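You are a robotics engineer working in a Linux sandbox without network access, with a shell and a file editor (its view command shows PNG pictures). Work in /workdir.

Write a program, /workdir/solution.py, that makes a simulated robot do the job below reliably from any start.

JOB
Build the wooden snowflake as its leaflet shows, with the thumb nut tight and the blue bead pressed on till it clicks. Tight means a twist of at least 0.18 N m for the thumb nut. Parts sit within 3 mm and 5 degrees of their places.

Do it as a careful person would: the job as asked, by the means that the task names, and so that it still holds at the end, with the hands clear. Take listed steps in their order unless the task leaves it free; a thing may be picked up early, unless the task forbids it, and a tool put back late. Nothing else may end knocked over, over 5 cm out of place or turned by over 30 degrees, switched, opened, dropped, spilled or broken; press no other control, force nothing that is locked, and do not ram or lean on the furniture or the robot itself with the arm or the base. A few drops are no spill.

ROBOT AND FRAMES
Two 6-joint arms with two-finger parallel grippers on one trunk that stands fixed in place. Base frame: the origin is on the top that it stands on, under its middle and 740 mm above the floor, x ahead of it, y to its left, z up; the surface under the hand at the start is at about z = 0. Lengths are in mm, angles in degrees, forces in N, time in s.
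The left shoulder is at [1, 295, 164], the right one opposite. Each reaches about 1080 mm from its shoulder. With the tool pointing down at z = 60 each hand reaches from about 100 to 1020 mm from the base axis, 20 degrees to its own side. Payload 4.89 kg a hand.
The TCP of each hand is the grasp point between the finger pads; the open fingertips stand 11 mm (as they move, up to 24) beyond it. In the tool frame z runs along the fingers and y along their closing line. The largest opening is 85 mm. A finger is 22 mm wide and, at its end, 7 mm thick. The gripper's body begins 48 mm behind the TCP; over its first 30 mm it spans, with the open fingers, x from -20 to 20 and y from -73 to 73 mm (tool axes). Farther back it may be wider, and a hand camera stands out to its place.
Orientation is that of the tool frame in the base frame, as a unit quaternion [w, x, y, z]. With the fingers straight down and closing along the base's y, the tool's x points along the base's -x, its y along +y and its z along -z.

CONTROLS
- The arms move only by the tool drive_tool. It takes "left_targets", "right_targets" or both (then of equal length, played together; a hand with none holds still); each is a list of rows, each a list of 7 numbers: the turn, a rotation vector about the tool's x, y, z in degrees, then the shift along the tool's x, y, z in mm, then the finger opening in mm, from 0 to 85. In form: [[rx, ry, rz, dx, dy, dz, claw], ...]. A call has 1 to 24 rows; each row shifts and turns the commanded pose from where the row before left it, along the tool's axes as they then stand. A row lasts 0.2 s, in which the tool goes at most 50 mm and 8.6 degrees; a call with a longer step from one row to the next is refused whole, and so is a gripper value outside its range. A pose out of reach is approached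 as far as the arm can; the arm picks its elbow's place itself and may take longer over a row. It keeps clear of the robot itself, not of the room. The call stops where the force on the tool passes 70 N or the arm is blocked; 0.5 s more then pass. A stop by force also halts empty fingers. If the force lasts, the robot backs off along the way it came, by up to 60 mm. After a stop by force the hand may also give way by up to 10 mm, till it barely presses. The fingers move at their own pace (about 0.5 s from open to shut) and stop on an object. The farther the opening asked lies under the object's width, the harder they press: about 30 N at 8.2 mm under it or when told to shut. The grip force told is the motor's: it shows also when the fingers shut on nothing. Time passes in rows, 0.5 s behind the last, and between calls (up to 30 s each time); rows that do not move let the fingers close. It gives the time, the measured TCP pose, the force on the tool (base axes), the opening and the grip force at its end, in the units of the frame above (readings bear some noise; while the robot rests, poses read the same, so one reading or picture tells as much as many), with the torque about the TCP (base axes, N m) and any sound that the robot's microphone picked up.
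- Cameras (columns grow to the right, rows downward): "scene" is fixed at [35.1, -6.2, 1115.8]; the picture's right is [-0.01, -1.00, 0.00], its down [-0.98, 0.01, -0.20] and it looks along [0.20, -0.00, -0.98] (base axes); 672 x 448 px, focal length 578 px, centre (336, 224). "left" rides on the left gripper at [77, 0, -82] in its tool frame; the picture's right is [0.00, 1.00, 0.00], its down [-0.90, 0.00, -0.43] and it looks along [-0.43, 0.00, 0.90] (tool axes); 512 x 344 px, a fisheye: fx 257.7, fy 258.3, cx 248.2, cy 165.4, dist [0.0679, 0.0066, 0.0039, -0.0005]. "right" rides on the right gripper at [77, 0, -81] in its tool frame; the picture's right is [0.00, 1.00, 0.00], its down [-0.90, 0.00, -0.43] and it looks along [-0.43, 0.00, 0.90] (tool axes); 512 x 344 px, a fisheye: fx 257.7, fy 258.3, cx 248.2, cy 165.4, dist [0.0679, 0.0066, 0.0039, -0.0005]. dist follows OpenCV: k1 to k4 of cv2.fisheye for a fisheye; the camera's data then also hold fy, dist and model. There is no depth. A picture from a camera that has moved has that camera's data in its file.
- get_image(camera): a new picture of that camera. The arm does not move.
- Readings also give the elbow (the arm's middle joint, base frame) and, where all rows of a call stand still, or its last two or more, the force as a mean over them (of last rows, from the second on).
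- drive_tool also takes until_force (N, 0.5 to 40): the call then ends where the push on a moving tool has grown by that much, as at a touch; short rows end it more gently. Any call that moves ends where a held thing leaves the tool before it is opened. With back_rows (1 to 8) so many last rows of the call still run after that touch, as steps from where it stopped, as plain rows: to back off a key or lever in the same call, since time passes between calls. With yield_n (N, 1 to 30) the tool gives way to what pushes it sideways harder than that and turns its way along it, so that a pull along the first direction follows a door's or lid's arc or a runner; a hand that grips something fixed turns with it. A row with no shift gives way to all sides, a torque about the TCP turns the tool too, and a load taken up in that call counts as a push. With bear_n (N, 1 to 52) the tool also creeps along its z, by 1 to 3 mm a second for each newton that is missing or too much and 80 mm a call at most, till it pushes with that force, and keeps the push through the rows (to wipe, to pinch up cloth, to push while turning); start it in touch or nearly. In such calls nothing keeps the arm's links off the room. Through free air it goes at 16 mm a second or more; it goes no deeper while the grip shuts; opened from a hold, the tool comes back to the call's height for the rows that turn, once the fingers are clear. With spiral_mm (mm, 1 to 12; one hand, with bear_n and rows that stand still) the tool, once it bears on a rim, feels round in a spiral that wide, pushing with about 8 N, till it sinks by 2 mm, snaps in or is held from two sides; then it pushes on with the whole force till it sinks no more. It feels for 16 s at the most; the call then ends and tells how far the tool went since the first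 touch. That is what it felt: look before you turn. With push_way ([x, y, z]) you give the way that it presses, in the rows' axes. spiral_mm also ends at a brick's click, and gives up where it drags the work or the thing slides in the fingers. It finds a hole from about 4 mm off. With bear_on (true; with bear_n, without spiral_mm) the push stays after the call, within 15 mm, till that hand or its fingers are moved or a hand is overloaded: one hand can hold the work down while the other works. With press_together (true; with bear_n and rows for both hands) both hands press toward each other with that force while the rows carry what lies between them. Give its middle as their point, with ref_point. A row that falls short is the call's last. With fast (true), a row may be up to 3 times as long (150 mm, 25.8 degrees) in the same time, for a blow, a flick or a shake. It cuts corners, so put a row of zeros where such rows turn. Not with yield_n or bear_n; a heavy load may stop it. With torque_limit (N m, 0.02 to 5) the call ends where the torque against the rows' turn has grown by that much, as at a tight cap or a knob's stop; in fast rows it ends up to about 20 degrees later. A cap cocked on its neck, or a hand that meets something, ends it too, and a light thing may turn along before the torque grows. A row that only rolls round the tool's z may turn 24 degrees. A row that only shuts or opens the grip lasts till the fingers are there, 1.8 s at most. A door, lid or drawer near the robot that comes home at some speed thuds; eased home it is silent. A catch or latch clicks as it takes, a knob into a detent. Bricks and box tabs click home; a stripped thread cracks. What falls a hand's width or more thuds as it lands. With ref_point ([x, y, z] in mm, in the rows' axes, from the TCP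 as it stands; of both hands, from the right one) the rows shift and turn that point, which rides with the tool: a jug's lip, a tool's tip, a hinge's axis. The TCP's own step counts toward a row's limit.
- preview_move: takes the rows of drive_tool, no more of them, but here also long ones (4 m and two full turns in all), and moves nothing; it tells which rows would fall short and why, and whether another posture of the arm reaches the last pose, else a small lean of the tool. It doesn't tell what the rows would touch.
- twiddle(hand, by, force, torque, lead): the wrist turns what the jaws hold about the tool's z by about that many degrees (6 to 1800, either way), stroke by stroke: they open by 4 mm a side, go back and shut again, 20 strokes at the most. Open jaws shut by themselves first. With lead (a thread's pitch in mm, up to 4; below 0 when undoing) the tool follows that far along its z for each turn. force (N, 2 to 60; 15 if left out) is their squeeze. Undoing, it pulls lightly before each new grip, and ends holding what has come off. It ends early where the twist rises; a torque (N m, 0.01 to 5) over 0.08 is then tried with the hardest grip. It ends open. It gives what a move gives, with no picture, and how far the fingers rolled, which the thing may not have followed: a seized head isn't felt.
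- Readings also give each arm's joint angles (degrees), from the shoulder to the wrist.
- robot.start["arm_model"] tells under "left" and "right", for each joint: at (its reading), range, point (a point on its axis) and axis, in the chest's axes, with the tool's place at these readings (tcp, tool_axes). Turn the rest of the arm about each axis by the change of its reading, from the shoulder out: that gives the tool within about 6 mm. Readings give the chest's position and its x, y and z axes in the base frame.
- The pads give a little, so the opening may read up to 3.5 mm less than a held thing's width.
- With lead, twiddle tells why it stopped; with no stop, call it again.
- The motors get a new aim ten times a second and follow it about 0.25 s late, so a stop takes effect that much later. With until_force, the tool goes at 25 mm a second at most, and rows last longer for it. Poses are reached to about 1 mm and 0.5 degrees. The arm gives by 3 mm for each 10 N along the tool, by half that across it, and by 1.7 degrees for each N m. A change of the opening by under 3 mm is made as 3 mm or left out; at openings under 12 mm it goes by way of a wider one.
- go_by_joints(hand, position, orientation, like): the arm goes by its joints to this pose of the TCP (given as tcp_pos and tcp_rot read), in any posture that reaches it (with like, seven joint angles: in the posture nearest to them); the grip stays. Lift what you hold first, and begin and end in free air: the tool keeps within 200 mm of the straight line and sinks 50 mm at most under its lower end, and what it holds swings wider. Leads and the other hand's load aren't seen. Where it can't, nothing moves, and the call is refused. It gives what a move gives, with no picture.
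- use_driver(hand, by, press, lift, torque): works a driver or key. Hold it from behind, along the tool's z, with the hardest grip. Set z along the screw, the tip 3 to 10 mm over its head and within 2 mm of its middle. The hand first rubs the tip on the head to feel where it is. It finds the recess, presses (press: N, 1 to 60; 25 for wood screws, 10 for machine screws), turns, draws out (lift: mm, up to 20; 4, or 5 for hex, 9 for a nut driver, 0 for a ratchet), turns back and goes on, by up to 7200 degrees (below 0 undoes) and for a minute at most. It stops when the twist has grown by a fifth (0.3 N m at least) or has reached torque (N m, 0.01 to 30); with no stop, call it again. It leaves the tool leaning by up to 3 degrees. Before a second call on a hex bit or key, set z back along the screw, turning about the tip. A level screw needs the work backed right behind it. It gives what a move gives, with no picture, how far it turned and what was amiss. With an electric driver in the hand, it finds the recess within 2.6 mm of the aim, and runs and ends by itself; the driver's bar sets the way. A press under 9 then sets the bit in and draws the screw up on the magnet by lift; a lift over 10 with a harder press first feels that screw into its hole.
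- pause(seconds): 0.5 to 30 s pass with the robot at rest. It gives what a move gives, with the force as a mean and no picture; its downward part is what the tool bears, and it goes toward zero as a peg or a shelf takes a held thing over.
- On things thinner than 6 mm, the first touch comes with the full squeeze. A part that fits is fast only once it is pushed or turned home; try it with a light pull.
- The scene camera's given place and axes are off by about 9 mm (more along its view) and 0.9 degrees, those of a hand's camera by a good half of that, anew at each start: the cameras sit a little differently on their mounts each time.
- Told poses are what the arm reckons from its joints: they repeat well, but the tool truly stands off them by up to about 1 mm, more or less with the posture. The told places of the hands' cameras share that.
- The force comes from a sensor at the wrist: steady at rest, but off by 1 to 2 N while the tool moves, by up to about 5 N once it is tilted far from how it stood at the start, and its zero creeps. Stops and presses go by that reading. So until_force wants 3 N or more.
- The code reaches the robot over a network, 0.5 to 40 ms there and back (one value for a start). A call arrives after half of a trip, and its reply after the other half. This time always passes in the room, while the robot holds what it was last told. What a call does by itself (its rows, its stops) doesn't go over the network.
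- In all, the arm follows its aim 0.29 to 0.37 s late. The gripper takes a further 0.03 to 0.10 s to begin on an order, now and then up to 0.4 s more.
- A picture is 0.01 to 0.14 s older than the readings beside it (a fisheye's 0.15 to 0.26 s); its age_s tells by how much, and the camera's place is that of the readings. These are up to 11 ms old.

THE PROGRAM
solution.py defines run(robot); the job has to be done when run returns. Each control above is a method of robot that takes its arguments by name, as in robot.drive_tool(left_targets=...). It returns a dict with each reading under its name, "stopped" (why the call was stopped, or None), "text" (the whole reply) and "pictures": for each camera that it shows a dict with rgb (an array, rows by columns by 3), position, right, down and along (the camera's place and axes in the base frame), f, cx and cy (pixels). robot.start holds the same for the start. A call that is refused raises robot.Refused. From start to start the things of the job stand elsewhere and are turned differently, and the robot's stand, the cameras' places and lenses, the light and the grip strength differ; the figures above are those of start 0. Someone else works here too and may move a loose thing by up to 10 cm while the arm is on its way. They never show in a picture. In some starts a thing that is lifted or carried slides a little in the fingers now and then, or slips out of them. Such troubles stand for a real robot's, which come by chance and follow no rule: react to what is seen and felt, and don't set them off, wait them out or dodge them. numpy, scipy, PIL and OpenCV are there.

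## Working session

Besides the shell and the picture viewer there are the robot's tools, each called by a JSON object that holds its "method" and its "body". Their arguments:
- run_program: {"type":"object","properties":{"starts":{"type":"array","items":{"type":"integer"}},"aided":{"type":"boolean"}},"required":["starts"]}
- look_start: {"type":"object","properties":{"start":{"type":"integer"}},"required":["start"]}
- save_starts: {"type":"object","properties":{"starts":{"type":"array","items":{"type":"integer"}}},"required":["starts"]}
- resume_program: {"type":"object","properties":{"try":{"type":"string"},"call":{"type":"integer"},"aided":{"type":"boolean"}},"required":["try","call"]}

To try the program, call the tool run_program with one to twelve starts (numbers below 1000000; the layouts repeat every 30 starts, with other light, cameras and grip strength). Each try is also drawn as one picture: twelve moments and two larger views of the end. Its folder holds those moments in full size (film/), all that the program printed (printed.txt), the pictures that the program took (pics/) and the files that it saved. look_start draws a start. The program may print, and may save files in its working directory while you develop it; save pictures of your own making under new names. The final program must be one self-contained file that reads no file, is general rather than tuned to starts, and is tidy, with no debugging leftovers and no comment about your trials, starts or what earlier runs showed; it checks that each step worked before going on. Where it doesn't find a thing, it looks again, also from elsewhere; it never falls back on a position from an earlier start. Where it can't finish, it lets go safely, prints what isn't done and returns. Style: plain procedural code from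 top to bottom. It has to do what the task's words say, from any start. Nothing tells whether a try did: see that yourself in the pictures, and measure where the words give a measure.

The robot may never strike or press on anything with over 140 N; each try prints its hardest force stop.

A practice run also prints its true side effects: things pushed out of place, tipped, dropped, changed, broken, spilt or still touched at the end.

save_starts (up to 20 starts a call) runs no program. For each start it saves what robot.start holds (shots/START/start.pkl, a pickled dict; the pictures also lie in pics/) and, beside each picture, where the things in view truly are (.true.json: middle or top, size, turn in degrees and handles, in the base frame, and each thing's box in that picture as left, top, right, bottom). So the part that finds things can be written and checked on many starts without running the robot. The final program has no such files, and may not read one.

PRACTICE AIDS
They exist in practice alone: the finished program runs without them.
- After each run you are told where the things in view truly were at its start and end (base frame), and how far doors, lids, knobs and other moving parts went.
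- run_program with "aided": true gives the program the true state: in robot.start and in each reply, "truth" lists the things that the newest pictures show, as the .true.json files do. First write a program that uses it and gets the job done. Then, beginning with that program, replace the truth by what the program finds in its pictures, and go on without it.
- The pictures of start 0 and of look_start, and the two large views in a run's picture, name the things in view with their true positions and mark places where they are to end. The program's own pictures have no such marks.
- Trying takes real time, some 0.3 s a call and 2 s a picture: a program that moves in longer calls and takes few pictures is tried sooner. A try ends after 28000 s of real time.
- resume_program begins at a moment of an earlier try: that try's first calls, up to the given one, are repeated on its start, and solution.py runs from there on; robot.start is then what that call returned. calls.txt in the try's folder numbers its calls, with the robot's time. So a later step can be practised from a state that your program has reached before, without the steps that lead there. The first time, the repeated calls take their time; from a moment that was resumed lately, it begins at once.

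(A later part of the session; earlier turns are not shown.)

```bash
cd /workdir && cat src/p3.py src/p4.py
```

```text
# ---------------------------------------------------------------- the room

HANDS = ("left", "right")
CELL = 5.0
MAP_X, MAP_Y = np.arange(-60, 1000, CELL), np.arange(-1300, 1100, CELL)
MAP = grid(MAP_X, MAP_Y, 0)
LEAFLET_DEPTH, LEAFLET_HEIGHT, LEAFLET_LEAN = 195, 275, 29
CLUTTER_HEIGHT = 65
MAST = np.array([[0, 0, z, 55] for z in range(0, 171, 34)]
                + [[-0.216 * (z - 170), 0, z, 45] for z in range(200, 900, 40)], float)

state = {}


class Setback(Exception):
    """A step went wrong and may be tried again."""


class OutOfReach(Setback):
    """No pose was found for a step; it may be tried again with narrower margins to the robot itself."""


def other(hand):
    return "right" if hand == "left" else "left"


def painted(flat, margin):
    """The map's cells that lie within this margin of these discs."""
    cells = np.zeros(MAP.shape[:2], np.uint8)
    for row, column, radius in np.round((flat - [MAP_X[0], MAP_Y[0], -margin]) / CELL).astype(int).tolist():
        cv2.circle(cells, (column, row), radius, 1, -1)
    return cells > 0


def on_map(layer, places):
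    cells = np.round((places[..., :2] - MAP[0, 0, :2]) / CELL).astype(int)
    return layer[tuple(np.moveaxis(np.clip(cells, 0, np.array(layer.shape) - 1), -1, 0))]


def update_room():
    """Places the walls where the mat was seen to end, and a leaning leaflet wherever it ends early.

    Any other broad patch that is neither mat nor a part of the kit is clutter, to be kept clear of.
    """
    mat = ndimage.binary_opening(state["mat"], np.ones((6, 2)))
    depth = np.where(mat, MAP_X[:, None], MAP_X[0]).max(0)
    back, right = ndimage.median_filter(depth, 9).max() + CELL / 2, MAP_Y[mat.any(0)][0] - CELL / 2
    strange = state["seen"] & ~state["mat"] & ~state["explained"] & (MAP[..., 0] < back) & (MAP[..., 1] > right)
    foot, leaflets = back - LEAFLET_DEPTH, []
    for columns, in ndimage.find_objects(ndimage.label(ndimage.median_filter(depth, 3) < foot + 30)[0]):
        if np.ptp(MAP_Y[columns]) > 130:
            front = np.clip(np.percentile(depth[columns], 70) + CELL / 2, foot - 40, foot + 3)
            leaflets.append((front, MAP_Y[columns][0] - CELL / 2, MAP_Y[columns][-1] + CELL / 2))
            strange[MAP_X > front - 10, columns] = False
    clutter = cv2.morphologyEx(strange.astype(np.uint8), cv2.MORPH_CLOSE, np.ones((7, 7)))
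    clutter = cv2.morphologyEx(clutter, cv2.MORPH_OPEN, np.ones((13, 13)))
    state["room"] = {"back": back, "right": right, "leaflets": leaflets,
                     "clutter": CELL * np.clip(cv2.distanceTransform(1 - clutter, cv2.DIST_L2, 5) - 2, 0, 200)}


def room_gap(balls):
    """How far each ball (x, y, z, radius) keeps from the walls, the leaflets and the clutter."""
    x, y, z, radius = np.moveaxis(balls, -1, 0)
    room, slope = state["room"], heading(-LEAFLET_LEAN)
    free = np.minimum.reduce([room["back"] - x, y - room["right"],
                              np.hypot(on_map(room["clutter"], balls), np.maximum(z - CLUTTER_HEIGHT, 0))])
    for front, low, high in room["leaflets"]:
        ahead = np.maximum((front - x) * slope[0] - z * slope[1], z - LEAFLET_HEIGHT)
        beside = np.maximum(low - y, y - high)
        outside = np.hypot(np.maximum(ahead, 0), np.maximum(beside, 0))
        free = np.minimum(free, outside + np.minimum(np.maximum(ahead, beside), 0))
    return free - radius


# ---------------------------------------------------------------- the arms of the robot

SIDE = {"left": -1.0, "right": 1.0}
JOINT_LOW, JOINT_HIGH = np.array([-165, -90, 12, -60, 15, -171]), np.array([165, 108, 160, 268, 165, 171])
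NOTHING, NOWHERE = np.zeros((0, 4)), np.zeros((0, 3))    # no balls, no discs


def shoulder(hand):
    return np.array([60, -420 * SIDE[hand], 164.0])


def tool_down(yaw, lean=0.0, way=0.0):
    """Tool axes with the camera on the side opposite yaw, and the wrist leaning towards way."""
    yaw, lean, way = np.broadcast_arrays(yaw, lean, way)
    return turn(lean[..., None] * heading(way + 90.0)) @ turn(yaw[..., None] * UP) * [-1, 1, -1]


def wrist_frame(hand, position, along):
    """The wrist's middle, the arm's heading and its plane's normal, and the last but one joint's axis."""
    wrist = position - 242 * along
    out = wrist - shoulder(hand)
    offset = np.arcsin(np.minimum(134 / np.hypot(out[..., 0], out[..., 1]), 1))
    forward = heading(bearing(out) - SIDE[hand] * np.degrees(offset))
    normal = SIDE[hand] * np.cross(UP, forward)
    return wrist, forward, normal, unit(-SIDE[hand] * np.cross(normal, along))


def wrist_roll(hand, position, axes):
    zero = -wrist_frame(hand, position, axes[..., 2])[3]
    sine = (np.cross(zero, axes[..., 0]) * axes[..., 2]).sum(-1)
    return SIDE[hand] * np.degrees(np.arctan2(sine, (zero * axes[..., 0]).sum(-1)))


def string(start, end, count, radius):
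    """Balls strung from start to end."""
    start, end = np.broadcast_arrays(start, end)
    middles = start[..., None, :] + np.linspace(0, 1, count)[:, None] * (end - start)[..., None, :]
    return np.concatenate([middles, 0 * middles[..., :1] + radius], -1)


def pedestal(hand):
    return np.vstack([string(shoulder(hand) - 164 * UP, shoulder(hand) - 100 * UP, 3, 75),
                      string(shoulder(hand) - 60 * UP, shoulder(hand) + 20 * UP, 3, 60)])


def on_tool(position, axes, balls):
    middles = position[..., None, :] + balls[:, :3] @ np.swapaxes(axes, -1, -2)
    return np.concatenate([middles, 0 * middles[..., :1] + balls[:, 3:]], -1)


def arm_shape(hand, position, axes, width):
    """The arm at these poses as balls (upper arm, forearm, wrist, fingers) and its margin to the joints' ends."""
    along = axes[..., 2]
    wrist, forward, normal, axis = wrist_frame(hand, position, along)
    base, bend = shoulder(hand), wrist - 100 * axis
    out, up = ((bend - base) * forward).sum(-1), bend[..., 2] - base[2]
    elbow = np.arccos(np.clip((out ** 2 + up ** 2 - 425 ** 2 - 392 ** 2) / (2 * 425 * 392), -1, 1))
    lift = np.arctan2(out, up) - np.arctan2(392 * np.sin(elbow), 425 + 392 * np.cos(elbow))
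    pitch = (np.arctan2((axis * forward).sum(-1), axis[..., 2]) + np.pi / 2) % (2 * np.pi)
    joints = np.stack([SIDE[hand] * bearing(forward), np.degrees(lift), np.degrees(elbow),
                       np.degrees(lift + elbow + np.pi - pitch), np.degrees(np.arccos((normal * along).sum(-1))),
                       wrist_roll(hand, position, axes)], -1)
    margin = np.minimum(joints - JOINT_LOW, JOINT_HIGH - joints).min(-1)
    margin = np.minimum(4 * margin, np.linalg.norm((wrist - base)[..., :2], axis=-1) - 170)

    top = base + 425 * (np.sin(lift)[..., None] * forward + np.cos(lift)[..., None] * UP)
    upper = np.concatenate([string(base + 70 * normal, base + 150 * normal, 2, 62),
                            string(base + 138 * normal, top + 138 * normal, 8, 53)[..., 1:, :]], -2)
    fore = np.concatenate([string(top + 30 * normal, top + 147 * normal, 3, 56),
                           string(top + 7 * normal, bend - 127 * normal, 9, 41)[..., 1:-1, :]], -2)
    gripper = np.array([(0, 0, -215, 42), (0, 0, -175, 42), (0, 0, -135, 42), (0, 0, -95, 42), (78, 0, -92, 27),
                        (45, 0, -105, 22), (0, -48, -58, 24), (0, 0, -58, 24), (0, 48, -58, 24)], float)
    distal = np.concatenate([string(bend - 140 * normal, bend, 4, 42), string(bend + 50 * axis, wrist, 2, 42),
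                             on_tool(position, axes, gripper)], -2)
    fingers = np.array([(0, side * (width / 2 + y), fingertip(width) - z, radius) for side in (-1, 1)
                        for y, z, radius in ((1, 8, 11), (5, 28, 13), (14, 50, 17))])
    return upper, fore, distal, on_tool(position, axes, fingers), margin


def margins(hand, position, axes, width=85.0, neighbour=None, load=NOTHING):
    """What room is left at these poses; below zero the arm does not reach or comes too near something.

    The columns are for the room's things, the joints' ends, the arm itself, the rest of the robot and the table.
    neighbour is the other hand's pose, its parking pose if left out; load is balls in the tool's frame.
    The room's things get a wider berth after a knock, and the robot's own parts after it has refused to pass them.
    """
    upper, fore, distal, fingers, margin = arm_shape(hand, position, axes, width)
    load = on_tool(position, axes, load)
    ends = np.concatenate([fingers, load], -2)
    links = np.concatenate([upper, fore, distal], -2)
    whole = np.concatenate([links, ends], -2)
    beside = arm_shape(other(hand), *(neighbour or state["parking"][other(hand)]), 85.0)[:4]
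    room = [room_gap(links).min(-1) - 14, room_gap(fingers).min(-1) - 4, room_gap(load).min(-1, initial=1e3) - 4]
    itself = [gap(distal, upper) - 38, gap(ends, upper) - 25,
              gap(distal, pedestal(hand)) - 42, gap(ends, pedestal(hand)) - 15]
    robot = [gap(whole, beside[0]) - 44, gap(whole, np.vstack([*beside[1:], pedestal(other(hand))])) - 30,
             gap(whole, MAST) - 20]
    return np.stack([np.min(room, 0) - 15 * state["knocks"], margin, np.min(itself, 0) - state["caution"],
                     np.min(robot, 0) - state["caution"], (links[..., 2] - links[..., 3]).min(-1) - 22], -1)


def clearance(*arguments):
    return margins(*arguments).min(-1)


def in_sight(place, cells, hand, pose):
    """Which of these places a camera sees past the robot's own parts, with this hand at this pose."""
    upper, fore = arm_shape(hand, *pose, 85.0)[:2]
    beside = arm_shape(other(hand), *state["aim"][other(hand)], 85.0)[:3]
    balls = np.vstack([upper, fore, *beside, MAST, pedestal("left"), pedestal("right")])
    middles = balls[:, :3] - place
    along = unit(cells - place) @ middles.T
    return ~((along > 0) & ((middles ** 2).sum(1) - along ** 2 < (balls[:, 3] + 15) ** 2)).any(-1)


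def choose_parking():
    """For each hand a high pose that leaves the middle of the table to the other."""
    for hand in HANDS:
        angle, radius = (a.ravel() for a in np.meshgrid(np.arange(-60, 61, 10.0), np.arange(340, 501, 40.0)))
        positions = point(shoulder(hand), 420) + radius[:, None] * heading(-SIDE[hand] * angle)
        axes = tool_down(-SIDE[hand] * angle)
        upper, fore, distal, _, margin = arm_shape(hand, positions, axes, 85.0)
        free = np.minimum(margin, room_gap(np.concatenate([upper, fore, distal], -2)).min(-1) - 20)
        best = np.argmax(5 * np.minimum(free, 15) - np.abs(angle - 30) - np.abs(radius - 420) / 10)
        state["parking"][hand] = positions[best], axes[best]


# ---------------------------------------------------------------- moving

CARRY = 30.0    # how far above the table a part is carried


def reading(hand, name):
    return np.array(state["reply"][f"{hand}_{name}"], float)


def measured(hand):
    return reading(hand, "tcp_pos"), Rotation.from_quat(np.roll(reading(hand, "tcp_rot"), -1)).as_matrix()


def opening(hand):
    return min(float(reading(hand, "gripper_width")), 85.0)


def pause(seconds=0.5):
    state["reply"] = state["robot"].pause(seconds=seconds)


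def between(start, end, step, degrees):
    """Poses on the straight way from start to end, no more than this step and this turn apart."""
    offset, rotation = end[0] - start[0], turn_between(start[1], end[1])
    count = int(max(np.linalg.norm(offset) / step, np.linalg.norm(rotation) / degrees)) + 1
    return [(start[0] + s * offset, start[1] @ turn(s * rotation)) for s in np.arange(1, count + 1) / count]


def drive(hand, poses, width=None, **options):
    """Takes the hand through these poses, a row for each, and tells whether it got to the last."""
    if width is not None:
        state["width"][hand] = float(np.clip(width, 0, 85))
    rows, last = [], state["aim"][hand]
    for goal in poses:
        rotation = turn_between(last[1], goal[1])
        most = 8.5 if np.abs(rotation[:2]).max() > 1e-3 else 23
        for pose in between(last, goal, 49, most):
            rows.append([*turn_between(last[1], pose[1]), *((pose[0] - last[0]) @ last[1]), state["width"][hand]])
            last = pose
    for first in range(0, len(rows), 24):
        targets = {f"{hand}_targets": np.array(rows[first:first + 24]).tolist()}
        reply = state["reply"] = state["robot"].drive_tool(**targets, **options)
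        state["clicked"] |= bool(re.search("heard:.*(click|snap)", reply["text"]))
        state["caution"] += 7 * ("would meet" in reply["text"])
        if reply["stopped"] or "out of reach" in reply["text"]:
            state["aim"][hand] = measured(hand)
            return False
    state["aim"][hand] = measured(hand) if "bear_n" in options else last
    return True


def glide(hand, pose, width=None, step=40.0, **options):
    """A straight move."""
    return drive(hand, between(state["aim"][hand], pose, step, 8), width, **options)


def shift(hand, offset, width=None, **options):
    position, axes = state["aim"][hand]
    return glide(hand, (position + offset, axes), width, **options)


def set_fingers(hand, width):
    return shift(hand, 0 * UP, width)


def lower_to(hand, height, force):
    """Goes straight down to this height; tells whether it got there without being resisted."""
    return shift(hand, (height - measured(hand)[0][2]) * UP, step=3.0, until_force=force)


def settle(hand, pose, width=None, tolerance=0.8):
    """A straight move, trimmed by the hand's readings."""
    arrived = glide(hand, pose, width)
    for _ in range(3):
        if not arrived:
            raise Setback("the hand was stopped short")
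        position, axes = measured(hand)
        offset, rotation = pose[0] - position, turn_between(axes, pose[1])
        if np.abs(offset).max() < tolerance and np.abs(rotation).max() < 0.6:
            return
        arrived = glide(hand, (state["aim"][hand][0] + offset, state["aim"][hand][1] @ turn(rotation)))


def as_config(hand, pose):
    """A pose as position, lean and wrist roll, scaled alike; straight lines in these never wind the wrist up."""
    position, axes = pose
    swing = np.cross(axes[:, 2], UP)
    swing *= np.degrees(np.arccos(np.clip(-axes[2, 2], -1, 1))) / (np.linalg.norm(swing) + 1e-12)
    yaw = bearing(-turn(-swing) @ axes[:, 0])
    roll = wrist_roll(hand, position, axes)
    roll += wrap(SIDE[hand] * (bearing(wrist_frame(hand, position, -UP)[1]) - yaw) - roll)
    return np.array([*position, *(4 * turn(-yaw * UP) @ swing)[:2], 2 * roll])


def as_poses(hand, configs):
    positions = configs[..., :3]
    yaw = bearing(wrist_frame(hand, positions, -UP)[1]) - SIDE[hand] * configs[..., 5] / 2
    return positions, turn(yaw[..., None] * UP) @ turn(point(configs[..., 3:5]) / 4) * [-1, 1, -1]


def load_balls(hand):
    """What the hand holds, as balls in the tool's frame."""
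    held = state["held"]
    if not held or held["hand"] != hand:
        return NOTHING
    flat = discs(held["kind"], (0, 0, 0))
    if len(flat) == 1 and flat[0, 2] > 20:
        flat = np.c_[circle(flat[0, 2] - 12, 10), np.full(10, 14)]
    return np.c_[(point(flat, 6) - held["position"]) @ held["axes"], flat[:, 2]]


def travel_room(hand, configs, width):
    """The margins on a way through the air: wider to the room's things, and also above the parts and the stud."""
    positions, axes = as_poses(hand, configs)
    load = load_balls(hand)
    fingers = arm_shape(hand, positions, axes, width)[3]
    low = np.concatenate([fingers, on_tool(positions, axes, load)], -2)
    studs = np.array([[*hub["pose"][:2], 42, 16] for hub in things("hub")]).reshape(-1, 4)
    return np.c_[margins(hand, positions, axes, width, state["aim"][other(hand)], load) - [12, 0, 0, 0, 0],
                 low[..., 2].min(-1) - CARRY - 1, gap(low, studs)]


def way_costs(nodes):
    """The cost of each straight way between these configs. A load is best kept low, and over bare mat."""
    lengths = np.linalg.norm(nodes[:, None] - nodes, axis=-1)
    if not state["held"]:
        return lengths + 20
    over = on_map(painted(footprints(), 25), np.linspace(nodes[:, None, :2], nodes[None, :, :2], 24)).mean(0)
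    return lengths + 20 + 4 * np.abs(nodes[:, None, 2] - nodes[:, 2]) + 3 * over * apart(nodes[:, None], nodes)


def plan(hand, goal, width):
    """The corners of a free way to the goal. It may begin and end in a tight spot, but not linger there."""
    ends = np.array([as_config(hand, state["aim"][hand]), as_config(hand, goal)])
    tight = np.minimum(travel_room(hand, ends, width), 0) - 1.5

    def free(a, b):
        line = np.linspace(a, b, int(np.linalg.norm(b - a) / 10) + 2)
        least = tight + 0.12 * np.linalg.norm(line[:, None] - ends, axis=-1)[..., None]
        return np.all(travel_room(hand, line, width) >= np.minimum(least.min(1), -1.5))

    if free(*ends) and way_costs(ends)[0, 1] < np.linalg.norm(ends[1] - ends[0]) + 150:
        return ends
    rng = state["random"]
    for spread in (90, 220, 50):
        vias = ends[0] + np.clip(rng.uniform(-0.2, 1.2, (300, 1)), 0, 1) * (ends[1] - ends[0])
        scale = spread * rng.uniform(0.2, 1.5, (300, 1))
        vias += scale * rng.normal(size=vias.shape) * [1, 1, 0, 0.2, 0.2, 0.4]
        vias[:, 2] += rng.exponential(scale[:, 0]) * (rng.random(300) < 0.6)
        nodes = np.vstack([ends, vias[travel_room(hand, vias, width).min(1) > 2][:130]])
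        cost, checked = way_costs(nodes), set()
        while len(checked) < 900:
            before = dijkstra(cost, indices=1, return_predecessors=True)[1]
            way = [0]
            while way[-1] > 1 or len(way) == 1:
                way.append(before[way[-1]])
            if way[-1] < 0:
                break
            for a, b in zip(way, way[1:]):
                if (a, b) not in checked:
                    checked |= {(a, b), (b, a)}
                    if not free(nodes[a], nodes[b]):
                        cost[a, b] = cost[b, a] = 0
                        break
            else:
                return nodes[way]
    raise Setback(f"no free way for the {hand} hand")


def follow(hand, goal, width):
    """Drives a planned way, slower with a load or where it is narrow, halting at each corner so as not to cut it."""
    widest = opening(hand) if width is None else max(opening(hand), width)
    corners, poses = plan(hand, goal, widest), []
    for a, b in zip(corners, corners[1:]):
        line = np.linspace(a, b, 61)
        positions, axes = as_poses(hand, line)
        rows = np.maximum(np.linalg.norm(np.diff(positions, axis=0), axis=1) / (24 if state["held"] else 45),
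                          np.linalg.norm(turn_between(axes[:-1], axes[1:]), axis=1) / 8)
        rows = np.r_[0, np.cumsum(rows * np.where(travel_room(hand, line[1:], widest)[:, 0] < 12, 2, 1) + 1e-6)]
        shares = np.interp(np.linspace(0, rows[-1], int(rows[-1]) + 2)[1:], rows, np.linspace(0, 1, 61))
        poses += poses[-1:] + list(zip(*as_poses(hand, a + shares[:, None] * (b - a))))
    if not drive(hand, poses, width):
        reason = state["reply"]["stopped"] or "out of reach"
        state["knocks"] += "passed its limit" in reason
        raise Setback("the part slipped out" if "left the tool" in reason else f"the {hand} hand was stopped: {reason}")
    position, axes = measured(hand)
    if np.abs(position - goal[0]).max() > 1.2 or np.abs(turn_between(axes, goal[1])).max() > 0.7:
        state["aim"][hand] = position, axes


def park(hand):
    if np.linalg.norm(state["aim"][hand][0] - state["parking"][hand][0]) > 15:
        follow(hand, state["parking"][hand], None)


def travel(hand, goal, width=None):
    """Takes the hand through the air to the goal, with the other hand parked."""
    park(other(hand))
    follow(hand, goal, width)


def effort(hand, positions, axes):
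    """A rough cost of getting the hand to these poses."""
    position, now = state["aim"][hand]
    rolling = np.abs(wrist_roll(hand, positions, axes) - wrist_roll(hand, position, now))
    swapping = np.linalg.norm(state["aim"][other(hand)][0] - state["parking"][other(hand)][0]) > 15
    return np.maximum(np.linalg.norm(positions - position, axis=-1) / 4, 1.2 * rolling) + 200 * swapping


def nearest_hand(place):
    """The hand to look at this place with: the nearer one, and now and then the other if there are setbacks."""
    hand = min(HANDS, key=lambda hand: apart(state["aim"][hand][0], place))
    return other(hand) if state["tries"] % 3 == 2 else hand


# ---------------------------------------------------------------- keeping track of the parts

def things(*kinds):
    return [thing for thing in state["things"] if thing["kind"] in kinds]


def hub_pose():
    return things("hub")[0]["pose"]


def footprint(thing):
    arms = state["filled"] if thing["kind"] == "hub" else ()
    return np.vstack([discs(thing["kind"], thing["pose"])]
                     + [discs(pocket_kind(k), pocket_pose(thing["pose"], k)) for k in arms])


def footprints(but=None):
    return np.vstack([NOWHERE] + [footprint(thing) for thing in state["things"] if thing is not but])


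def forget(thing, reach=150):
    """Strikes a part from the list; its surroundings are then worth a look. What is built is only marked."""
    if thing["kind"] == "hub" and state["filled"]:
        state["astray"] = True
        return
    state["things"] = [t for t in state["things"] if t is not thing]
    state["wanted"][apart(MAP, thing["pose"]) < reach] = 6.0
    state["lost"], state["looks"] = {**state["lost"], thing["kind"]: point(thing["pose"])}, 0


def look(hand):
    pause()
    picture = state["robot"].get_image(camera=hand)["pictures"][hand]
    view = make_view(picture, measured(hand), opening(hand), state["mount"][hand], state["colour"][hand])
    return {**view, "hand": hand}


def observe(view):
    """Brings the map and the list of loose parts up to date; returns the parts seen."""
    pixels, distance = project(view, MAP), np.linalg.norm(MAP - view["position"], axis=-1)
    clear = sample(view, "clear", pixels) > 0.99
    mat = clear & (sample(view, "sure mat", pixels) > 0.9)
    close = clear & (distance < min(2 * view["position"][2], 520))
    close[close] = in_sight(view["position"], MAP[close], view["hand"], view["pose"])
    state["mat"] |= mat & (distance < 800)
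    state["seen"] |= close

    for thing in state["things"]:
        along = point(discs(thing["kind"], thing["pose"]), FACE[thing["kind"]])
        spots = project(view, along[:, None] + point(circle(4, 4)))
        bare = sample(view, "mat", spots) * sample(view, "clear", spots)
        if bare.mean() > 0.7 and np.linalg.norm(along[0] - view["position"]) < 1.3 * thing["distance"] + 150:
            forget(thing)

    built = things("hub") if state["filled"] else []
    kinds = [kind for kind in COUNT if state["loose"][kind]]
    seen = detect(view, kinds, np.vstack([NOWHERE] + [footprint(hub) for hub in built]))
    for new in seen:
        state["remote"] = np.minimum(state["remote"], apart(MAP, new["pose"]))
        state["explained"] |= painted(footprint(new), 20)
        rivals = [t for t in state["things"] if gap(footprint(t), footprint(new)) < -3
                  or (t["kind"] == new["kind"] and apart(t["pose"], new["pose"]) < 25)]
        if not any(t["kind"] == new["kind"] and t["distance"] < 0.7 * new["distance"]
                   and apart(t["pose"], new["pose"]) < 5 for t in rivals):
            state["things"] = [t for t in state["things"] if not any(t is r for r in rivals)] + [new]

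    state["wanted"][close & ndimage.binary_erosion(clear, iterations=14)] *= 0.2
    state["wanted"][close & ndimage.binary_erosion(mat, iterations=2)] = 0
    update_room()
    return seen


def viewing_pose(hand, target, axes, distance, aside=0.0):
    """The pose with these axes from which the camera has the target well in view."""
    sight = unit(np.array([-0.32, aside, 1.0]))
    return target - axes @ state["camera"][hand][0] - np.asarray(distance)[..., None] * (axes @ sight), axes


def next_viewpoint():
    """The hand and pose that show the most of what is still worth a look."""
    cells, wanted = MAP[::3, ::3].reshape(-1, 3), state["wanted"][::3, ::3].ravel().copy()
    fixed = np.vstack([MAST[:1], pedestal("left")[:1], pedestal("right")[:1]])[:, [0, 1, 3]]
    wanted *= ~on_map(painted(np.vstack([footprints(), fixed]), 10), cells)
    wanted *= np.where(room_gap(np.c_[cells, np.zeros(len(cells))]) > 0, 1, 0.15)
    wanted *= (cells[:, 0] < state["room"]["back"] + 20) & (cells[:, 1] > state["room"]["right"] - 20)
    islands = ndimage.binary_closing(state["mat"], iterations=6) & ~state["mat"]
    wanted = (wanted + 1e-4) * (np.exp(-(state["remote"] / 230) ** 2) * (1 + 30 * islands))[::3, ::3].ravel()
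    rng, options = state["random"], []
    cells = cells[rng.choice(len(cells), 400, p=wanted / wanted.sum())]
    for hand in HANDS:
        axes = tool_down(rng.uniform(0, 360, 400), rng.uniform(0, 30, 400), rng.uniform(0, 360, 400))
        positions, _ = viewing_pose(hand, cells, axes, rng.uniform(220, 400, 400))
        handy = (positions > [150, -np.inf, 120]).all(1) & (SIDE[hand] * positions[:, 1] < 120)
        good = np.flatnonzero(handy & (clearance(hand, positions, axes) > 20))[:120]
        for i, cost in zip(good, effort(hand, positions[good], axes[good])):
            place = positions[i] + axes[i] @ state["camera"][hand][0]
            local = (cells - place) @ axes[i] @ state["camera"][hand][1]
            shown = (np.abs(local[:, 0]) < 1.05 * local[:, 2]) & (np.abs(local[:, 1] / local[:, 2] + 0.2) < 0.36)
            shown &= np.linalg.norm(local, axis=1) < min(1.8 * place[2], 480)
            shown &= in_sight(place, cells, hand, (positions[i], axes[i]))
            options.append((shown.sum() / (350 + cost), hand, (positions[i], axes[i])))
    if not options:
        raise Setback("no place to look from")
    return max(options, key=lambda option: option[0])[1:]


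def missing(*kinds):
    return [kind for kind in kinds if len(things(kind)) < state["loose"][kind]]


def look_around():
    hand, pose = next_viewpoint()
    travel(hand, pose, 85)
    state["views"] = state["views"][-11:] + [look(hand)]
    observe(state["views"][-1])


def search(*kinds):
    """Looks around till every loose part of these kinds is on the list."""
    for _ in range(16):
        if not missing(*kinds):
            return
        look_around()
    state["wanted"] += 0.5
    raise Setback("not found: " + ", ".join(missing(*kinds)))


def view_of(hand, target, distance, roll=None, aside=0.0):
    """A picture of the target from as upright a pose as can be had, near this roll of the wrist if given."""
    yaw, lean, way = (a.ravel() for a in np.meshgrid(np.arange(0, 360, 15.0), (0, 15, 30), np.arange(0, 360, 45.0)))
    positions, axes = viewing_pose(hand, target, tool_down(yaw, lean, way), distance, aside)
    cost = effort(hand, positions, axes) if roll is None else 3 * np.abs(wrist_roll(hand, positions, axes) - roll)
    good = np.flatnonzero(clearance(hand, positions, axes) > 8)
    park(other(hand))
    for i in good[np.argsort((cost + 10 * lean + state["random"].uniform(0, 60 * state["tries"], len(cost)))[good])]:
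        place = positions[i] + axes[i] @ state["camera"][hand][0]
        if in_sight(place, target + point(circle(50, 6)), hand, (positions[i], axes[i])).all():
            travel(hand, (positions[i], axes[i]), 85)
            return look(hand)
    raise Setback(f"the {hand} hand cannot look there")


def calibrate(hand):
    """Finds how the hand's camera truly sits, from views of the hub from all sides."""
    search("hub")
    rolls = np.linspace(-140, 140, 5) * (-1 if wrist_roll(hand, *state["aim"][hand]) > 0 else 1)
    points, normals = CONTOUR["hub"]
    sightings = []
    for roll, distance, aside in zip(rolls, (240, 170, 240, 170, 190), (0.3, -0.3, -0.3, 0.3, 0)):
        view = view_of(hand, point(hub_pose(), 12), distance, roll, aside)
        hubs = detect(view, ["hub"], NOWHERE)
        if hubs:
            things("hub")[0]["pose"] = hubs[0]["pose"]
            state["views"].append(view)
            full = fit_outline(view, "hub", hubs[0]["pose"], slack=8, reaches=(6, 5, 3, 2, 1.5))[0]
            sightings.append((view, *find_edges(view, "light", points, normals, full, 1.5), full[2]))
    if len(sightings) < 4:
        forget(things("hub")[0])
        raise Setback("the hub was not where it had been")

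    def misfit(q):
        errors = [q[:6] / [8, 8, 8, 1, 1, 1], q[10:] / 0.02]
        for (view, edges, across, _, usable, yaw), stray in zip(sightings, q[10:].reshape(-1, 3)):
            aim(view, q[:6])
            hub = posed(points, [q[6], q[7], yaw + wrap(q[8] - yaw, 45), FACE["hub"], 0, 0]) + stray
            errors.append((((edges - project(view, hub)) * across).sum(1) - q[9])[usable])
        return np.concatenate(errors)

    first = np.r_[state["mount"][hand], hub_pose(), 0.25, np.zeros(3 * len(sightings))]
    result = least_squares(misfit, least_squares(misfit, first).x, loss="soft_l1", f_scale=0.3)
    if np.percentile(np.abs(result.fun), 85) > 0.6 or np.abs(result.x[10:]).max() > 1.2:
        raise Setback("the views of the hub do not agree")
    state["mount"][hand] = result.x[:6]
    things("hub")[0]["pose"] = result.x[6:9]


def survey():
    """Reads the pictures so far anew, with the cameras calibrated."""
    state.update({name: np.zeros(MAP.shape[:2], bool) for name in ("mat", "seen", "explained")})
    state["wanted"], state["things"] = np.ones(MAP.shape[:2]), []
    state["remote"] = apart(MAP, measured("left")[0] / 2 + measured("right")[0] / 2)
    for view in state["first views"] + state["views"]:
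        aim(view, state["mount"][view["hand"]])
        observe(view)
    choose_parking()
```

```bash
cd /workdir && cat src/p5.py src/p6.py
```

```text
# ---------------------------------------------------------------- choosing grips and places

# Where a part may be taken: along its axis, how wide it is there, how high the fingertips stay,
# and the turns of the tool against the part. The first of each kind, unturned, is the one to fit it with.
GRIPS = {
    "hub": [(0, 6, 28, range(0, 360, 20))],
    "long": [(-5.8, 35.5, 1.5, (0, 180)), (46, 24.5, 1.5, (0, 180)), (-44, 10, 1.5, (0, 180)),
             (47, 24.5, 1.5, (25, 155, 205, 335))],
    "short": [(30, 19.5, 2.0, (0, 180)), (0, 15.6, 1.5, (0, 180)), (-28, 9, 1.5, (0, 180)),
              (0, 74.7, 1.5, (90, 270)), (30, 19.5, 1.5, (25, 155, 205, 335))],
    "cover": [(0, 34, 6.0, range(0, 360, 20))],
    "nut": [(0, 27.5, 2.5, range(0, 360, 20))],
    "bead": [(0, 18, 1.5, range(0, 360, 20))],
}
LEANS = (0, -15, 15, -30, 30, 40, 50)    # of the wrist away from the camera's side
SQUEEZE = 9.0
HOVER = 30.0    # how far outside its pocket an arm is held to be measured


def grip_choices(kind, upright):
    """Grips as tool poses in the part's own frame, with the opening to come in with and a cost."""
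    choices = []
    for number, (along, width, floor, turns) in enumerate(GRIPS[kind]):
        sideways = (0, -14, 14) if width < 20 and not SYMMETRY[kind] == 45 else (0,)
        for twist, lean, tilt, play in itertools.product(turns, LEANS, sideways, (14, 8)):
            fitting = lean == tilt == 0 and (SYMMETRY[kind] != 360 or number == twist == 0)
            if (upright and not fitting) or width + play > 85 or (kind == "bead" and tilt):
                continue
            axes = tool_down(twist) @ turn([0, lean, 0]) @ turn([tilt, 0, 0])
            drop = np.abs(axes[2]) @ [11, (width + play) / 2 + 7 * bool(tilt), 0]
            tips = np.array([along, 0, floor + drop]) + point(axes[:, 0]) * lean / 5.5
            choices.append({"position": tips - fingertip(width) * axes[:, 2], "axes": axes, "width": width,
                            "open": width + play, "along": along, "twist": twist, "lean": lean, "tilt": tilt,
                            "cost": abs(lean) * 4 + abs(tilt) * 25 + 40 * number + 60 * (play < 10)})
    return choices


def rolling_grips():
    """Grips on both ends of a short arm, each with the stance to let go in after rolling it onto its next side."""
    ends = [grip for grip in grip_choices("short", False) if grip["width"] > 70 and grip["lean"] in (-30, 50)]
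    return [{**grip, "release": {"position": end["position"], "axes": end["axes"]},
             "spin": np.sign(end["lean"]) * grip["axes"][:, 1]}
            for grip, end in itertools.permutations(ends, 2) if grip["twist"] == end["twist"]]


def raised_grips(arm):
    """Grips on an arm that lies on top of other parts, with the fingertips just above those."""
    grips = []
    for grip in grip_choices(arm["kind"], False):
        fingers = finger_discs(*grip_pose(grip, arm["pose"]), grip["open"])
        beneath = max([FACE[t["kind"]] for t in state["things"] if gap(fingers, footprint(t)) < 2], default=0)
        top = np.interp(grip["along"] / LENGTH[arm["kind"]], (-0.5, 0.5), arm["tops"])
        rise = max(top - 12, beneath)
        if grip["twist"] % 180 == grip["tilt"] == 0 and abs(grip["lean"]) < 20 and top - rise > 5.5:
            grips.append({**grip, "position": grip["position"] + rise * UP, "cost": grip["cost"] + 40 * (rise - top)})
    return grips


def grip_pose(grip, pose):
    """The hand's pose for a grip on a part at this pose, or at many."""
    pose = np.asarray(pose, float)
    spin = turn(pose[..., 2:3] * UP)
    return point(pose) + spin @ grip["position"], spin @ grip["axes"]


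def finger_discs(position, axes, width):
    """Where the fingers' pads and backs come down, as far up as they can meet a part."""
    finger = [*itertools.product((-7.5, 0, 7.5), [4], (0, 14)), *itertools.product((-3, 3), [9], (6, 14))]
    balls = np.array([(x, side * (width / 2 + y), fingertip(width) - z, 4.5) for side in (-1, 1) for x, y, z in finger])
    return on_tool(position, axes, balls)[..., [0, 1, 3]]


def approach_room(hand, position, axes, width, others):
    """The least room left while the open hand comes down to these poses among the discs of other parts."""
    return np.minimum.reduce([clearance(hand, position, axes, width), clearance(hand, position + 40 * UP, axes, width),
                              gap(finger_discs(position, axes, width), others) - 1.5])


def best_grips(thing, hands, grips, others=None):
    """Which of these grips can be had on the part, among the discs of others; cheapest first: cost, hand, grip."""
    if not grips:
        return []
    stacked = {key: np.array([grip[key] for grip in grips]) for key in ("position", "axes", "open")}
    spin = turn(thing["pose"][2] * UP)
    positions, axes = point(thing["pose"]) + stacked["position"] @ spin.T, spin @ stacked["axes"]
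    others, options = np.vstack([footprints(thing) if others is None else others, state["snags"]]), []
    for hand, width in itertools.product(hands, set(stacked["open"])):
        chosen = np.flatnonzero(stacked["open"] == width)
        room = approach_room(hand, positions[chosen], axes[chosen], width, others)
        costs = effort(hand, positions[chosen], axes[chosen]) + 15 * np.maximum(8 - room, 0)
        options += [(cost + grips[i]["cost"] + state["random"].uniform(0, 60 * state["tries"]), hand, grips[i])
                    for i, free, cost in zip(chosen, room, costs) if free > 0]
    return sorted(options, key=lambda option: option[0])


def served(hand, hubs):
    """For the hub at each of these poses, which pockets the hand can fill."""
    answers = []
    for pocket in range(16):
        grip = grip_choices(pocket_kind(pocket), True)[0]
        seat, hover = (grip_pose(grip, pocket_pose(hubs, pocket, out)) for out in (0, HOVER))
        answers.append(np.minimum(clearance(hand, *seat, grip["open"]),
                                  clearance(hand, hover[0] + CARRY * UP, hover[1], grip["open"])) > 2)
    return np.stack(answers, -1)


def choose_site():
    """Where to build: where the hub lies if there is room and both hands reach, else the handiest such place."""
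    hub = things("hub")[0]
    places = grid(np.arange(200, 430, 25.0), np.arange(-450, 451, 25.0), 0).reshape(-1, 3) + hub["pose"][2] * UP
    places = np.vstack([hub["pose"], places])
    rim = point(places, 0)[:, None] + point(circle(FLAKE_RADIUS, 24), 6)
    rim = np.concatenate([rim, 0 * rim[..., :1]], -1)
    free = np.minimum(room_gap(rim).min(-1), gap(rim, np.vstack([MAST, pedestal("left"), pedestal("right")])))
    left, right = (served(hand, places) for hand in HANDS)
    crowd = sum(gap(np.c_[places[:, :2], np.full(len(places), FLAKE_RADIUS + 10)][:, None], footprint(t)) < 0
                for t in state["things"] if t is not hub)
    cost = (20 * np.maximum(12 - free, 0) + 100 * (~(left | right)).sum(1) + crowd + apart(places, hub["pose"]) / 200
            + np.maximum(14 - left.sum(1), 0) + np.maximum(14 - right.sum(1), 0))
    cost += (~on_map(state["mat"] | state["explained"], rim)).sum(1)
    cost[0] -= 3
    return places[np.argmin(cost)]


def spare_places(thing, hands, site):
    """Free poses for a part, off the building site, where one of these hands can take it to fit it; best first."""
    kind, rng = thing["kind"], state["random"]
    cells = MAP[state["mat"] & (MAP[..., 0] > 60) & (apart(MAP, site) < 560)]
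    poses = cells[rng.integers(len(cells), size=4000)] + rng.uniform(0, 360, (4000, 1)) * UP
    flat = discs(kind, poses)
    bare = on_map(ndimage.distance_transform_edt(state["mat"]) * CELL, flat)
    free = np.minimum((bare - flat[..., 2]).min(-1) + 5, gap(flat, np.vstack([footprints(), [[*site[:2], FLAKE_RADIUS]]])))
    poses, free = poses[free > 20][:700], free[free > 20][:700]
    grip = grip_choices(kind, True)[0]
    room = np.max([clearance(hand, *grip_pose(grip, poses), 85.0) for hand in hands], 0)
    cost = apart(poses, thing["pose"]) + apart(poses, site) / 2 + 6 * np.maximum(45 - np.minimum(free, room), 0)
    cost += np.abs(wrap(poses[:, 2] - thing["pose"][2])) / 2
    return poses[room > 10][np.argsort(cost[room > 10])]


# ---------------------------------------------------------------- taking and putting down

def holding(hand, width):
    return abs(opening(hand) - width + 0.8) < 3.2 and reading(hand, "gripper_force") > 6


def held_pose():
    """The held part's pose and its height above the table, from the hand's readings."""
    held = state["held"]
    position, axes = measured(held["hand"])
    yaw = bearing((axes @ held["axes"].T)[:, 0])
    origin = position - turn(yaw * UP) @ held["position"]
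    return np.array([*origin[:2], yaw]), origin[2]


def note_grip(pose, height):
    """Records how the hand stands to the held part, which is at this pose and height."""
    held, back = state["held"], turn(-pose[2] * UP)
    position, axes = measured(held["hand"])
    held["position"], held["axes"] = back @ (position - point(pose, height)), back @ axes


def carrying_pose(pose, height):
    position, axes = grip_pose(state["held"], pose)
    return position + height * UP, axes


def pick(hand, thing, grip, height=0.0):
    """From straight above, grips a part whose lowest end is at this height, and lifts it."""
    kind = thing["kind"]
    position, axes = grip_pose(grip, thing["pose"])
    settle(hand, (position + CARRY * UP, axes), grip["open"])
    if not lower_to(hand, position[2], 9):
        state["snags"] = np.vstack([state["snags"], finger_discs(position, axes, grip["open"])])
        raise Setback(f"the fingers met something beside the {kind} part")
    if abs(measured(hand)[0][2] - position[2]) > 0.7:
        shift(hand, (position[2] - measured(hand)[0][2]) * UP)
    set_fingers(hand, grip["width"] - SQUEEZE)
    if not holding(hand, grip["width"]):
        set_fingers(hand, grip["open"])
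        raise Setback(f"the fingers missed the {kind} part")

    state["things"] = [t for t in state["things"] if t is not thing]
    state["held"] = {**grip, "hand": hand, "kind": kind}
    position, axes = measured(hand)
    closing = unit(point(axes[:, 1]))
    tips = position + fingertip(grip["width"]) * axes[:, 2]
    gripped = point(thing["pose"]) + grip["along"] * heading(thing["pose"][2])
    note_grip(thing["pose"] + closing * (closing @ (tips - gripped)), height)
    if not shift(hand, CARRY * UP, step=15) or not holding(hand, grip["width"]):
        raise Setback(f"the {kind} part slipped out")


def take(hand, thing, grip):
    """Has a close look at a part on the list, then picks it up."""
    kind, target = thing["kind"], point(thing["pose"], FACE[thing["kind"]])
    position, axes = grip_pose(grip, thing["pose"])
    width = max(grip["open"], 65)
    stances = [viewing_pose(hand, target, axes, 180)[0], position + 60 * UP, position + 110 * UP]
    stances = [p for p in stances if p[2] > position[2] + 35 and clearance(hand, p, axes, width) > 0]
    if stances:
        travel(hand, (stances[0], axes), width)
    seen = observe(look(hand)) if stances else []
    direct = any(t["kind"] == kind and apart(t["pose"], target) < 12 for t in seen)
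    seen = seen if direct else observe(view_of(hand, target, 220))
    seen = [t for t in seen if t["kind"] == kind and apart(t["pose"], target) < 12]
    if not seen:
        forget(thing)
        raise Setback(f"the {kind} part is not where it was")
    pose, period = seen[0]["pose"].copy(), SYMMETRY[kind]
    pose[2] = thing["pose"][2] + (wrap(pose[2] - thing["pose"][2], period) if period else 0)
    thing = min(things(kind), key=lambda t: apart(t["pose"], pose))
    thing["pose"] = pose
    position, axes = grip_pose(grip, pose)
    if approach_room(hand, position, axes, grip["open"], footprints(thing)) < -1:
        raise Setback(f"no room for this grip on the {kind} part")
    if not direct:
        travel(hand, (position + CARRY * UP, axes), grip["open"])
    pick(hand, thing, grip)


def let_go(width=None):
    """Opens the fingers and draws the hand up."""
    held, state["held"] = state["held"], None
    set_fingers(held["hand"], width or held["open"])
    shift(held["hand"], 42 * UP)


def put_down(pose):
    held = state["held"]
    travel(held["hand"], carrying_pose(pose, CARRY))
    if not holding(held["hand"], held["width"]):
        raise Setback(f"the {held['kind']} part slipped out")
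    lower_to(held["hand"], carrying_pose(pose, 0.3)[0][2], 8)
    state["things"].append({"kind": held["kind"], "pose": held_pose()[0], "distance": 400})
    let_go()


def first_fit(hand, grip, poses):
    """The first of these poses at which the hand can put a part down with this grip."""
    room = approach_room(hand, *grip_pose(grip, poses), grip["open"], footprints())
    return poses[np.argmax(room > 5)] if np.any(room > 5) else None


def move_aside(thing, hands, site):
    """Moves a part to a free place where one of these hands can take it well; tells whether there was a way."""
    places = spare_places(thing, hands, site)
    for _, hand, grip in best_grips(thing, HANDS, grip_choices(thing["kind"], False))[:40]:
        if first_fit(hand, grip, places) is not None:
            take(hand, thing, grip)
            put_aside(hands, site)
            return True
    return False


def put_aside(hands, site):
    held = state["held"]
    place = first_fit(held["hand"], held, spare_places({**held, "pose": held_pose()[0]}, hands, site))
    if place is None:
        raise Setback(f"no free place for the {held['kind']} part")
    put_down(place)


def recover():
    """After a setback: sets down what is still held, notes what was lost, and gets the hands into free air."""
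    held = state["held"]
    for hand in HANDS:
        if not held and reading(hand, "gripper_force") > 6:
            set_fingers(hand, opening(hand) + 8)
        rise = 25 + CARRY - measured(hand)[0][2] + (0 if held and held["hand"] == hand else 15)
        if things("hub") and apart(measured(hand)[0], hub_pose()) < 25:
            rise = 32 + STUD_TOP + 10 - measured(hand)[0][2]
        if rise > 3:
            shift(hand, rise * UP, step=15)
    if held and holding(held["hand"], held["width"]):
        put_aside(HANDS, state["site"])
    elif held:
        forget({**held, "pose": held_pose()[0]})
        let_go()


def attempt(step, *arguments):
    """Repeats a step till it reports that it is done, recovering from setbacks."""
    state.update({"tries": 0, "caution": 0, "snags": NOWHERE})
    troubled = False
    for _ in range(120):
        try:
            if troubled:
                recover()
            troubled = False
            if step(*arguments) is not False:
                return
        except Setback as setback:
            state["tries"], troubled = state["tries"] + 1, True
            state["caution"] = max(state["caution"] - 6 * isinstance(setback, OutOfReach), -18)
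            print(f"{step.__name__}: {setback}")
            if state["tries"] >= 12 or state["knocks"] >= 3:
                break
    raise Setback(f"{step.__name__} does not succeed")


# ---------------------------------------------------------------- parts that have fallen badly

def lift_off(arm):
    """Takes an arm that lies face up on or among other parts to the open mat."""
    posts = [[*t["pose"][:2], 22] for t in things("hub", "cover")]
    options = best_grips(arm, HANDS, raised_grips(arm), np.reshape(posts, (-1, 3)))
    if not options:
        raise OutOfReach(f"the fallen {arm['kind']} arm cannot be gripped")
    _, hand, grip = options[0]
    position, axes = grip_pose(grip, arm["pose"])
    travel(hand, (position + CARRY * UP, axes), grip["open"])
    pick(hand, arm, grip, max(arm["tops"].min() - 12, 0))
    put_aside(HANDS, state["site"])


def roll_over(arm):
    """Rolls a short arm onto its next side, on in the way it was last rolled, or else takes it to more open ground."""
    spin = turn(arm["pose"][2] * UP)
    rolling = [grip for grip in rolling_grips() if spin @ grip["spin"] @ state["rolled"] >= 0]
    plain = [grip for grip in grip_choices("short", False) if grip["along"] == grip["tilt"] == 0]
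    options = best_grips(arm, HANDS, rolling) or best_grips(arm, HANDS, plain)
    if not options:
        raise OutOfReach("the fallen short arm cannot be gripped")
    _, hand, grip = options[0]
    position, axes = grip_pose(grip, arm["pose"])
    travel(hand, (position + CARRY * UP, axes), grip["open"])
    pick(hand, arm, grip)
    state["held"].update(grip.get("release", {}))
    put_aside(HANDS, state["site"])
    state["rolled"] = turn(state["things"][-1]["pose"][2] * UP) @ grip.get("spin", 0 * UP)
    forget(state["things"][-1])


def rescue(kind):
    """Looks from two sides at where an arm was lost, and puts it right if it is there but lies badly."""
    place = state["lost"][kind] + point(state["random"].normal(0, min(8 * state["looks"], 60), 2))
    hand = nearest_hand(place)
    rolls = np.array([1, -1]) * np.copysign(90, wrist_roll(hand, *state["aim"][hand]))
    views = []
    for roll in rolls:
        views.append(view_of(hand, place, 230, roll))
        observe(views[-1])
        if not missing(kind):
            return
    known = [t["pose"] for t in things(kind)]
    known += [pocket_pose(hub_pose(), k) for k in state["filled"]]
    if np.linalg.norm(views[0]["position"] - views[1]["position"]) > 60:
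        for arm in detect_faces(views, kind, place):
            if arm["tops"].mean() > 17 or all(apart(arm["pose"], pose) > 8 for pose in known):
                return lift_off(arm)
    for pose in detect_bars(views, place, footprints()) if kind == "short" else ():
        return roll_over({"kind": kind, "pose": pose})


def gather():
    """Does one thing towards having all loose parts on the list and face up; tells whether that is so now."""
    wanting = missing(*COUNT)
    if not wanting:
        state.update({"lost": {}, "looks": 0, "rolled": 0 * UP})
        return True
    state["looks"] += 1
    if state["looks"] % 16 == 0:
        state["wanted"] += 0.5
        raise Setback("not found: " + ", ".join(wanting))
    fallen = [kind for kind in wanting if kind in ARMS and kind in state["lost"]]
    if fallen and state["looks"] % 3 == 1:
        rescue(fallen[state["looks"] % len(fallen)])
    else:
        look_around()
    return False


# ---------------------------------------------------------------- the building site

def clear_site():
    """Does one thing towards having the hub on the site with nothing else around; tells whether that is so now."""
    if state["astray"]:
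        find_flake(nearest_hand(hub_pose()))
    if not gather():
        return False
    hub = things("hub")[0]
    if state["filled"] or apart(hub["pose"], state["site"]) < 12:
        state["site"] = hub["pose"]
    site = state["site"]
    ground = np.array([[*site[:2], FLAKE_RADIUS + 8]])
    if len(state["filled"]) == 16:
        return True
    crowd = [t for t in state["things"] if t is not hub and gap(footprint(t), ground) < 0]
    if crowd:
        if not any(move_aside(thing, HANDS, site) for thing in crowd):
            raise OutOfReach("the site cannot be cleared")
        return False
    if site is hub["pose"]:
        return True
    for _, hand, grip in best_grips(hub, HANDS, grip_choices("hub", True)):
        if clearance(hand, *grip_pose(grip, site), grip["open"]) > 5:
            take(hand, hub, grip)
            put_down(site)
            return False
    raise OutOfReach("the hub cannot be moved")


def uncovered(view, kind, pose, cover):
    """Which contour points of a part lie clear of an outline in the picture."""
    pixels = project(view, posed(CONTOUR[kind][0], [*pose, FACE[kind], 0, 0]))
    return np.array([cover is None or cv2.pointPolygonTest(cover, tuple(p), True) < -6 for p in pixels])


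def track_hub(view, cover=None):
    """Measures the hub anew, roughly by its arms, then by its rim and its empty pockets.

    cover is the outline, in the picture, of something that hides a part of it.
    """
    hub = things("hub")[0]
    pose, reaches = hub["pose"], (7, 5, 3, 2, 1.5)
    if len(state["filled"]) > 8:
        keep = np.isin(POCKET_OF, list(state["filled"])) & uncovered(view, "flake", pose, cover)
        pose, reaches = fit_outline(view, "flake", pose, keep=keep, reaches=(8, 7, 5, 4))[0][:3], (3, 2, 1.5)
    keep = uncovered(view, "hub", pose, cover)
    for pocket in state["filled"]:
        local = CONTOUR["hub"][0] @ turn(22.5 * pocket * UP)
        keep &= (local[:, 0] < 0) | (np.abs(local[:, 1]) > (7.5 if pocket % 2 else 9.5))
    full, visible, fitting = fit_outline(view, "hub", pose, keep=keep, reaches=reaches)
    state["astray"] = visible * keep.sum() < 20 or fitting < 0.7
    if state["astray"]:
        raise Setback("the hub is not where it was")
    hub["pose"] = full[:3] if len(state["filled"]) < 14 else np.r_[full[:2], pose[2]]


def find_flake(hand, roll=None):
    """Looks from above for the hub with what is fitted to it, wherever it may have been pushed."""
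    hub = things("hub")[0]
    view = view_of(hand, point(hub["pose"], 12), 270 + 15 * state["tries"], roll)
    outlines = [OUTLINE["hub"]] + [laid(OUTLINE[pocket_kind(k)], pocket_pose(0 * UP, k, PLAY)) for k in state["filled"]]
    found = match(view, "hub", hub["pose"] - 300, hub["pose"] + 300, 2.0, outlines)
    if not len(found):
        raise Setback("the snowflake is not in view")
    pose = found[0]
    alike = [k for k in range(0, 16, 2) if {(pocket + k) % 16 for pocket in state["filled"]} == state["filled"]]
    pose[2] = hub["pose"][2] + wrap(pose[2] - hub["pose"][2], 360 / len(alike))
    hub["pose"] = pose
    track_hub(view)
    observe(view)
    return view


# ---------------------------------------------------------------- the arms of the snowflake

TENON = {"long": -45.0, "short": -28.0}    # the tenon's middle along the arm
TOUCH = 10.0    # an arm held this high has its tenon on the hub's face


def measure_held(view):
    """Fits the held arm in the picture; returns its full pose, or None if it has shifted badly."""
    held = state["held"]
    pose, height = held_pose()
    along = CONTOUR[held["kind"]][0][:, 0]
    keep = (along < held["position"][0] - 8) & (along > along.min() + 0.2)    # the tenon's end blurs into its side
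    fits = [fit_outline(view, held["kind"], pose, height + 12, 1.5, keep, (*wide, 4, 2.5, 1.5, 1.5))
            for wide in ((), (8, 6))]
    full, visible, fitting = max(fits, key=lambda fit: fit[2])
    good = visible > 0.5 and fitting > 0.7 and abs(full[3] - 12 - height) < 2.5 and np.abs(full[4:]).max() < 3
    return full if good else None


def line_up(hand, pose):
    """Trims the hand's pose till the held arm's tenon stands over its place in this pose."""
    along, across = heading(pose[2]), heading(pose[2] + 90)
    tenon = TENON[state["held"]["kind"]]
    lever = state["held"]["position"][0] - tenon
    for _ in range(6):
        now = held_pose()[0]
        error = point(pose) + tenon * along - point(now) - tenon * heading(now[2])
        twist = wrap(pose[2] - now[2])
        position, axes = state["aim"][hand]
        if abs(error @ along) > 0.9 or abs(error @ across) > 0.65 or abs(twist) > 0.9:
            glide(hand, (position + point(pose) - point(now), turn(twist * UP) @ axes))
        elif abs(error @ across) > 0.22:
            glide(hand, (position, turn(-np.degrees(error @ across / lever) * UP) @ axes))
        else:
            return


def seat_arm(hand, pocket):
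    """Lowers the held arm into the pocket and lets go once the picture shows it lying level."""
    kind = pocket_kind(pocket)
    travel(hand, carrying_pose(pocket_pose(hub_pose(), pocket, HOVER), CARRY))
    view = look(hand)
    full = measure_held(view)
    if full is None:
        raise Setback("the arm has shifted in the fingers")
    note_grip(full[:3], held_pose()[1])
    shape = project(view, posed(point(OUTLINE[kind]), full))
    track_hub(view, shape.astype(np.float32))
    observe(view)
    place = pocket_pose(hub_pose(), pocket, PLAY)
    if gap(discs(kind, place), footprints(things("hub")[0])) < 3:
        raise Setback("something lies in the arm's place")

    glide(hand, carrying_pose(place, TOUCH + 3.5))
    line_up(hand, place)
    lower_to(hand, carrying_pose(place, 0.3)[0][2], 6)
    view = look(hand)
    pose, height = held_pose()
    keep = outside_hub(kind) & (CONTOUR[kind][0][:, 0] < state["held"]["position"][0] - 8)
    full, visible, fitting = fit_outline(view, kind, pose, height + 12, keep=keep, reaches=(4, 2.5, 1.5))
    strayed = (point(full) - point(pose)) @ turn(pose[2] * UP)
    if height > 2.5 or fitting < 0.7 or np.any(np.abs(strayed) > [2.2, 1.2, 1]):
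        raise Setback("the arm did not drop into its pocket")
    out = (point(pose) - point(place)) @ heading(place[2]) + strayed[0] / 2 + PLAY
    shift(hand, -max(out - 0.1, 0) * heading(place[2]))
    state["filled"].add(pocket)
    state["loose"][kind] -= 1
    state["loose"]["hub"] = 0
    let_go(state["held"]["width"] + (12 if kind == "long" else 5))


def fit_arm(kind):
    """Does one thing towards fitting one more arm of this kind; tells whether it is fitted now."""
    if not clear_site():
        return False
    hub = hub_pose()
    empty = [k for k in range(16) if pocket_kind(k) == kind and k not in state["filled"]]
    reach = {hand: served(hand, hub) for hand in HANDS}
    hands = [hand for hand in HANDS if reach[hand][empty].any()]
    options = []
    for thing in things(kind):
        for (cost, hand, grip), pocket in itertools.product(best_grips(thing, hands, grip_choices(kind, True)), empty):
            if reach[hand][pocket]:
                start, end = grip_pose(grip, thing["pose"]), grip_pose(grip, pocket_pose(hub, pocket))
                cost += max(apart(start[0], end[0]) / 4, 1.2 * abs(wrist_roll(hand, *start) - wrist_roll(hand, *end)))
                options.append((cost - 150 * (not reach[other(hand)][pocket]), hand, thing, grip, pocket))
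    if not options:
        if not hands or not any(move_aside(thing, hands, hub) for thing in things(kind)):
            raise OutOfReach(f"no {kind} arm can be reached")
        return False
    _, hand, thing, grip, pocket = min(options, key=lambda option: option[0])
    take(hand, thing, grip)
    seat_arm(hand, pocket)
    return True
```

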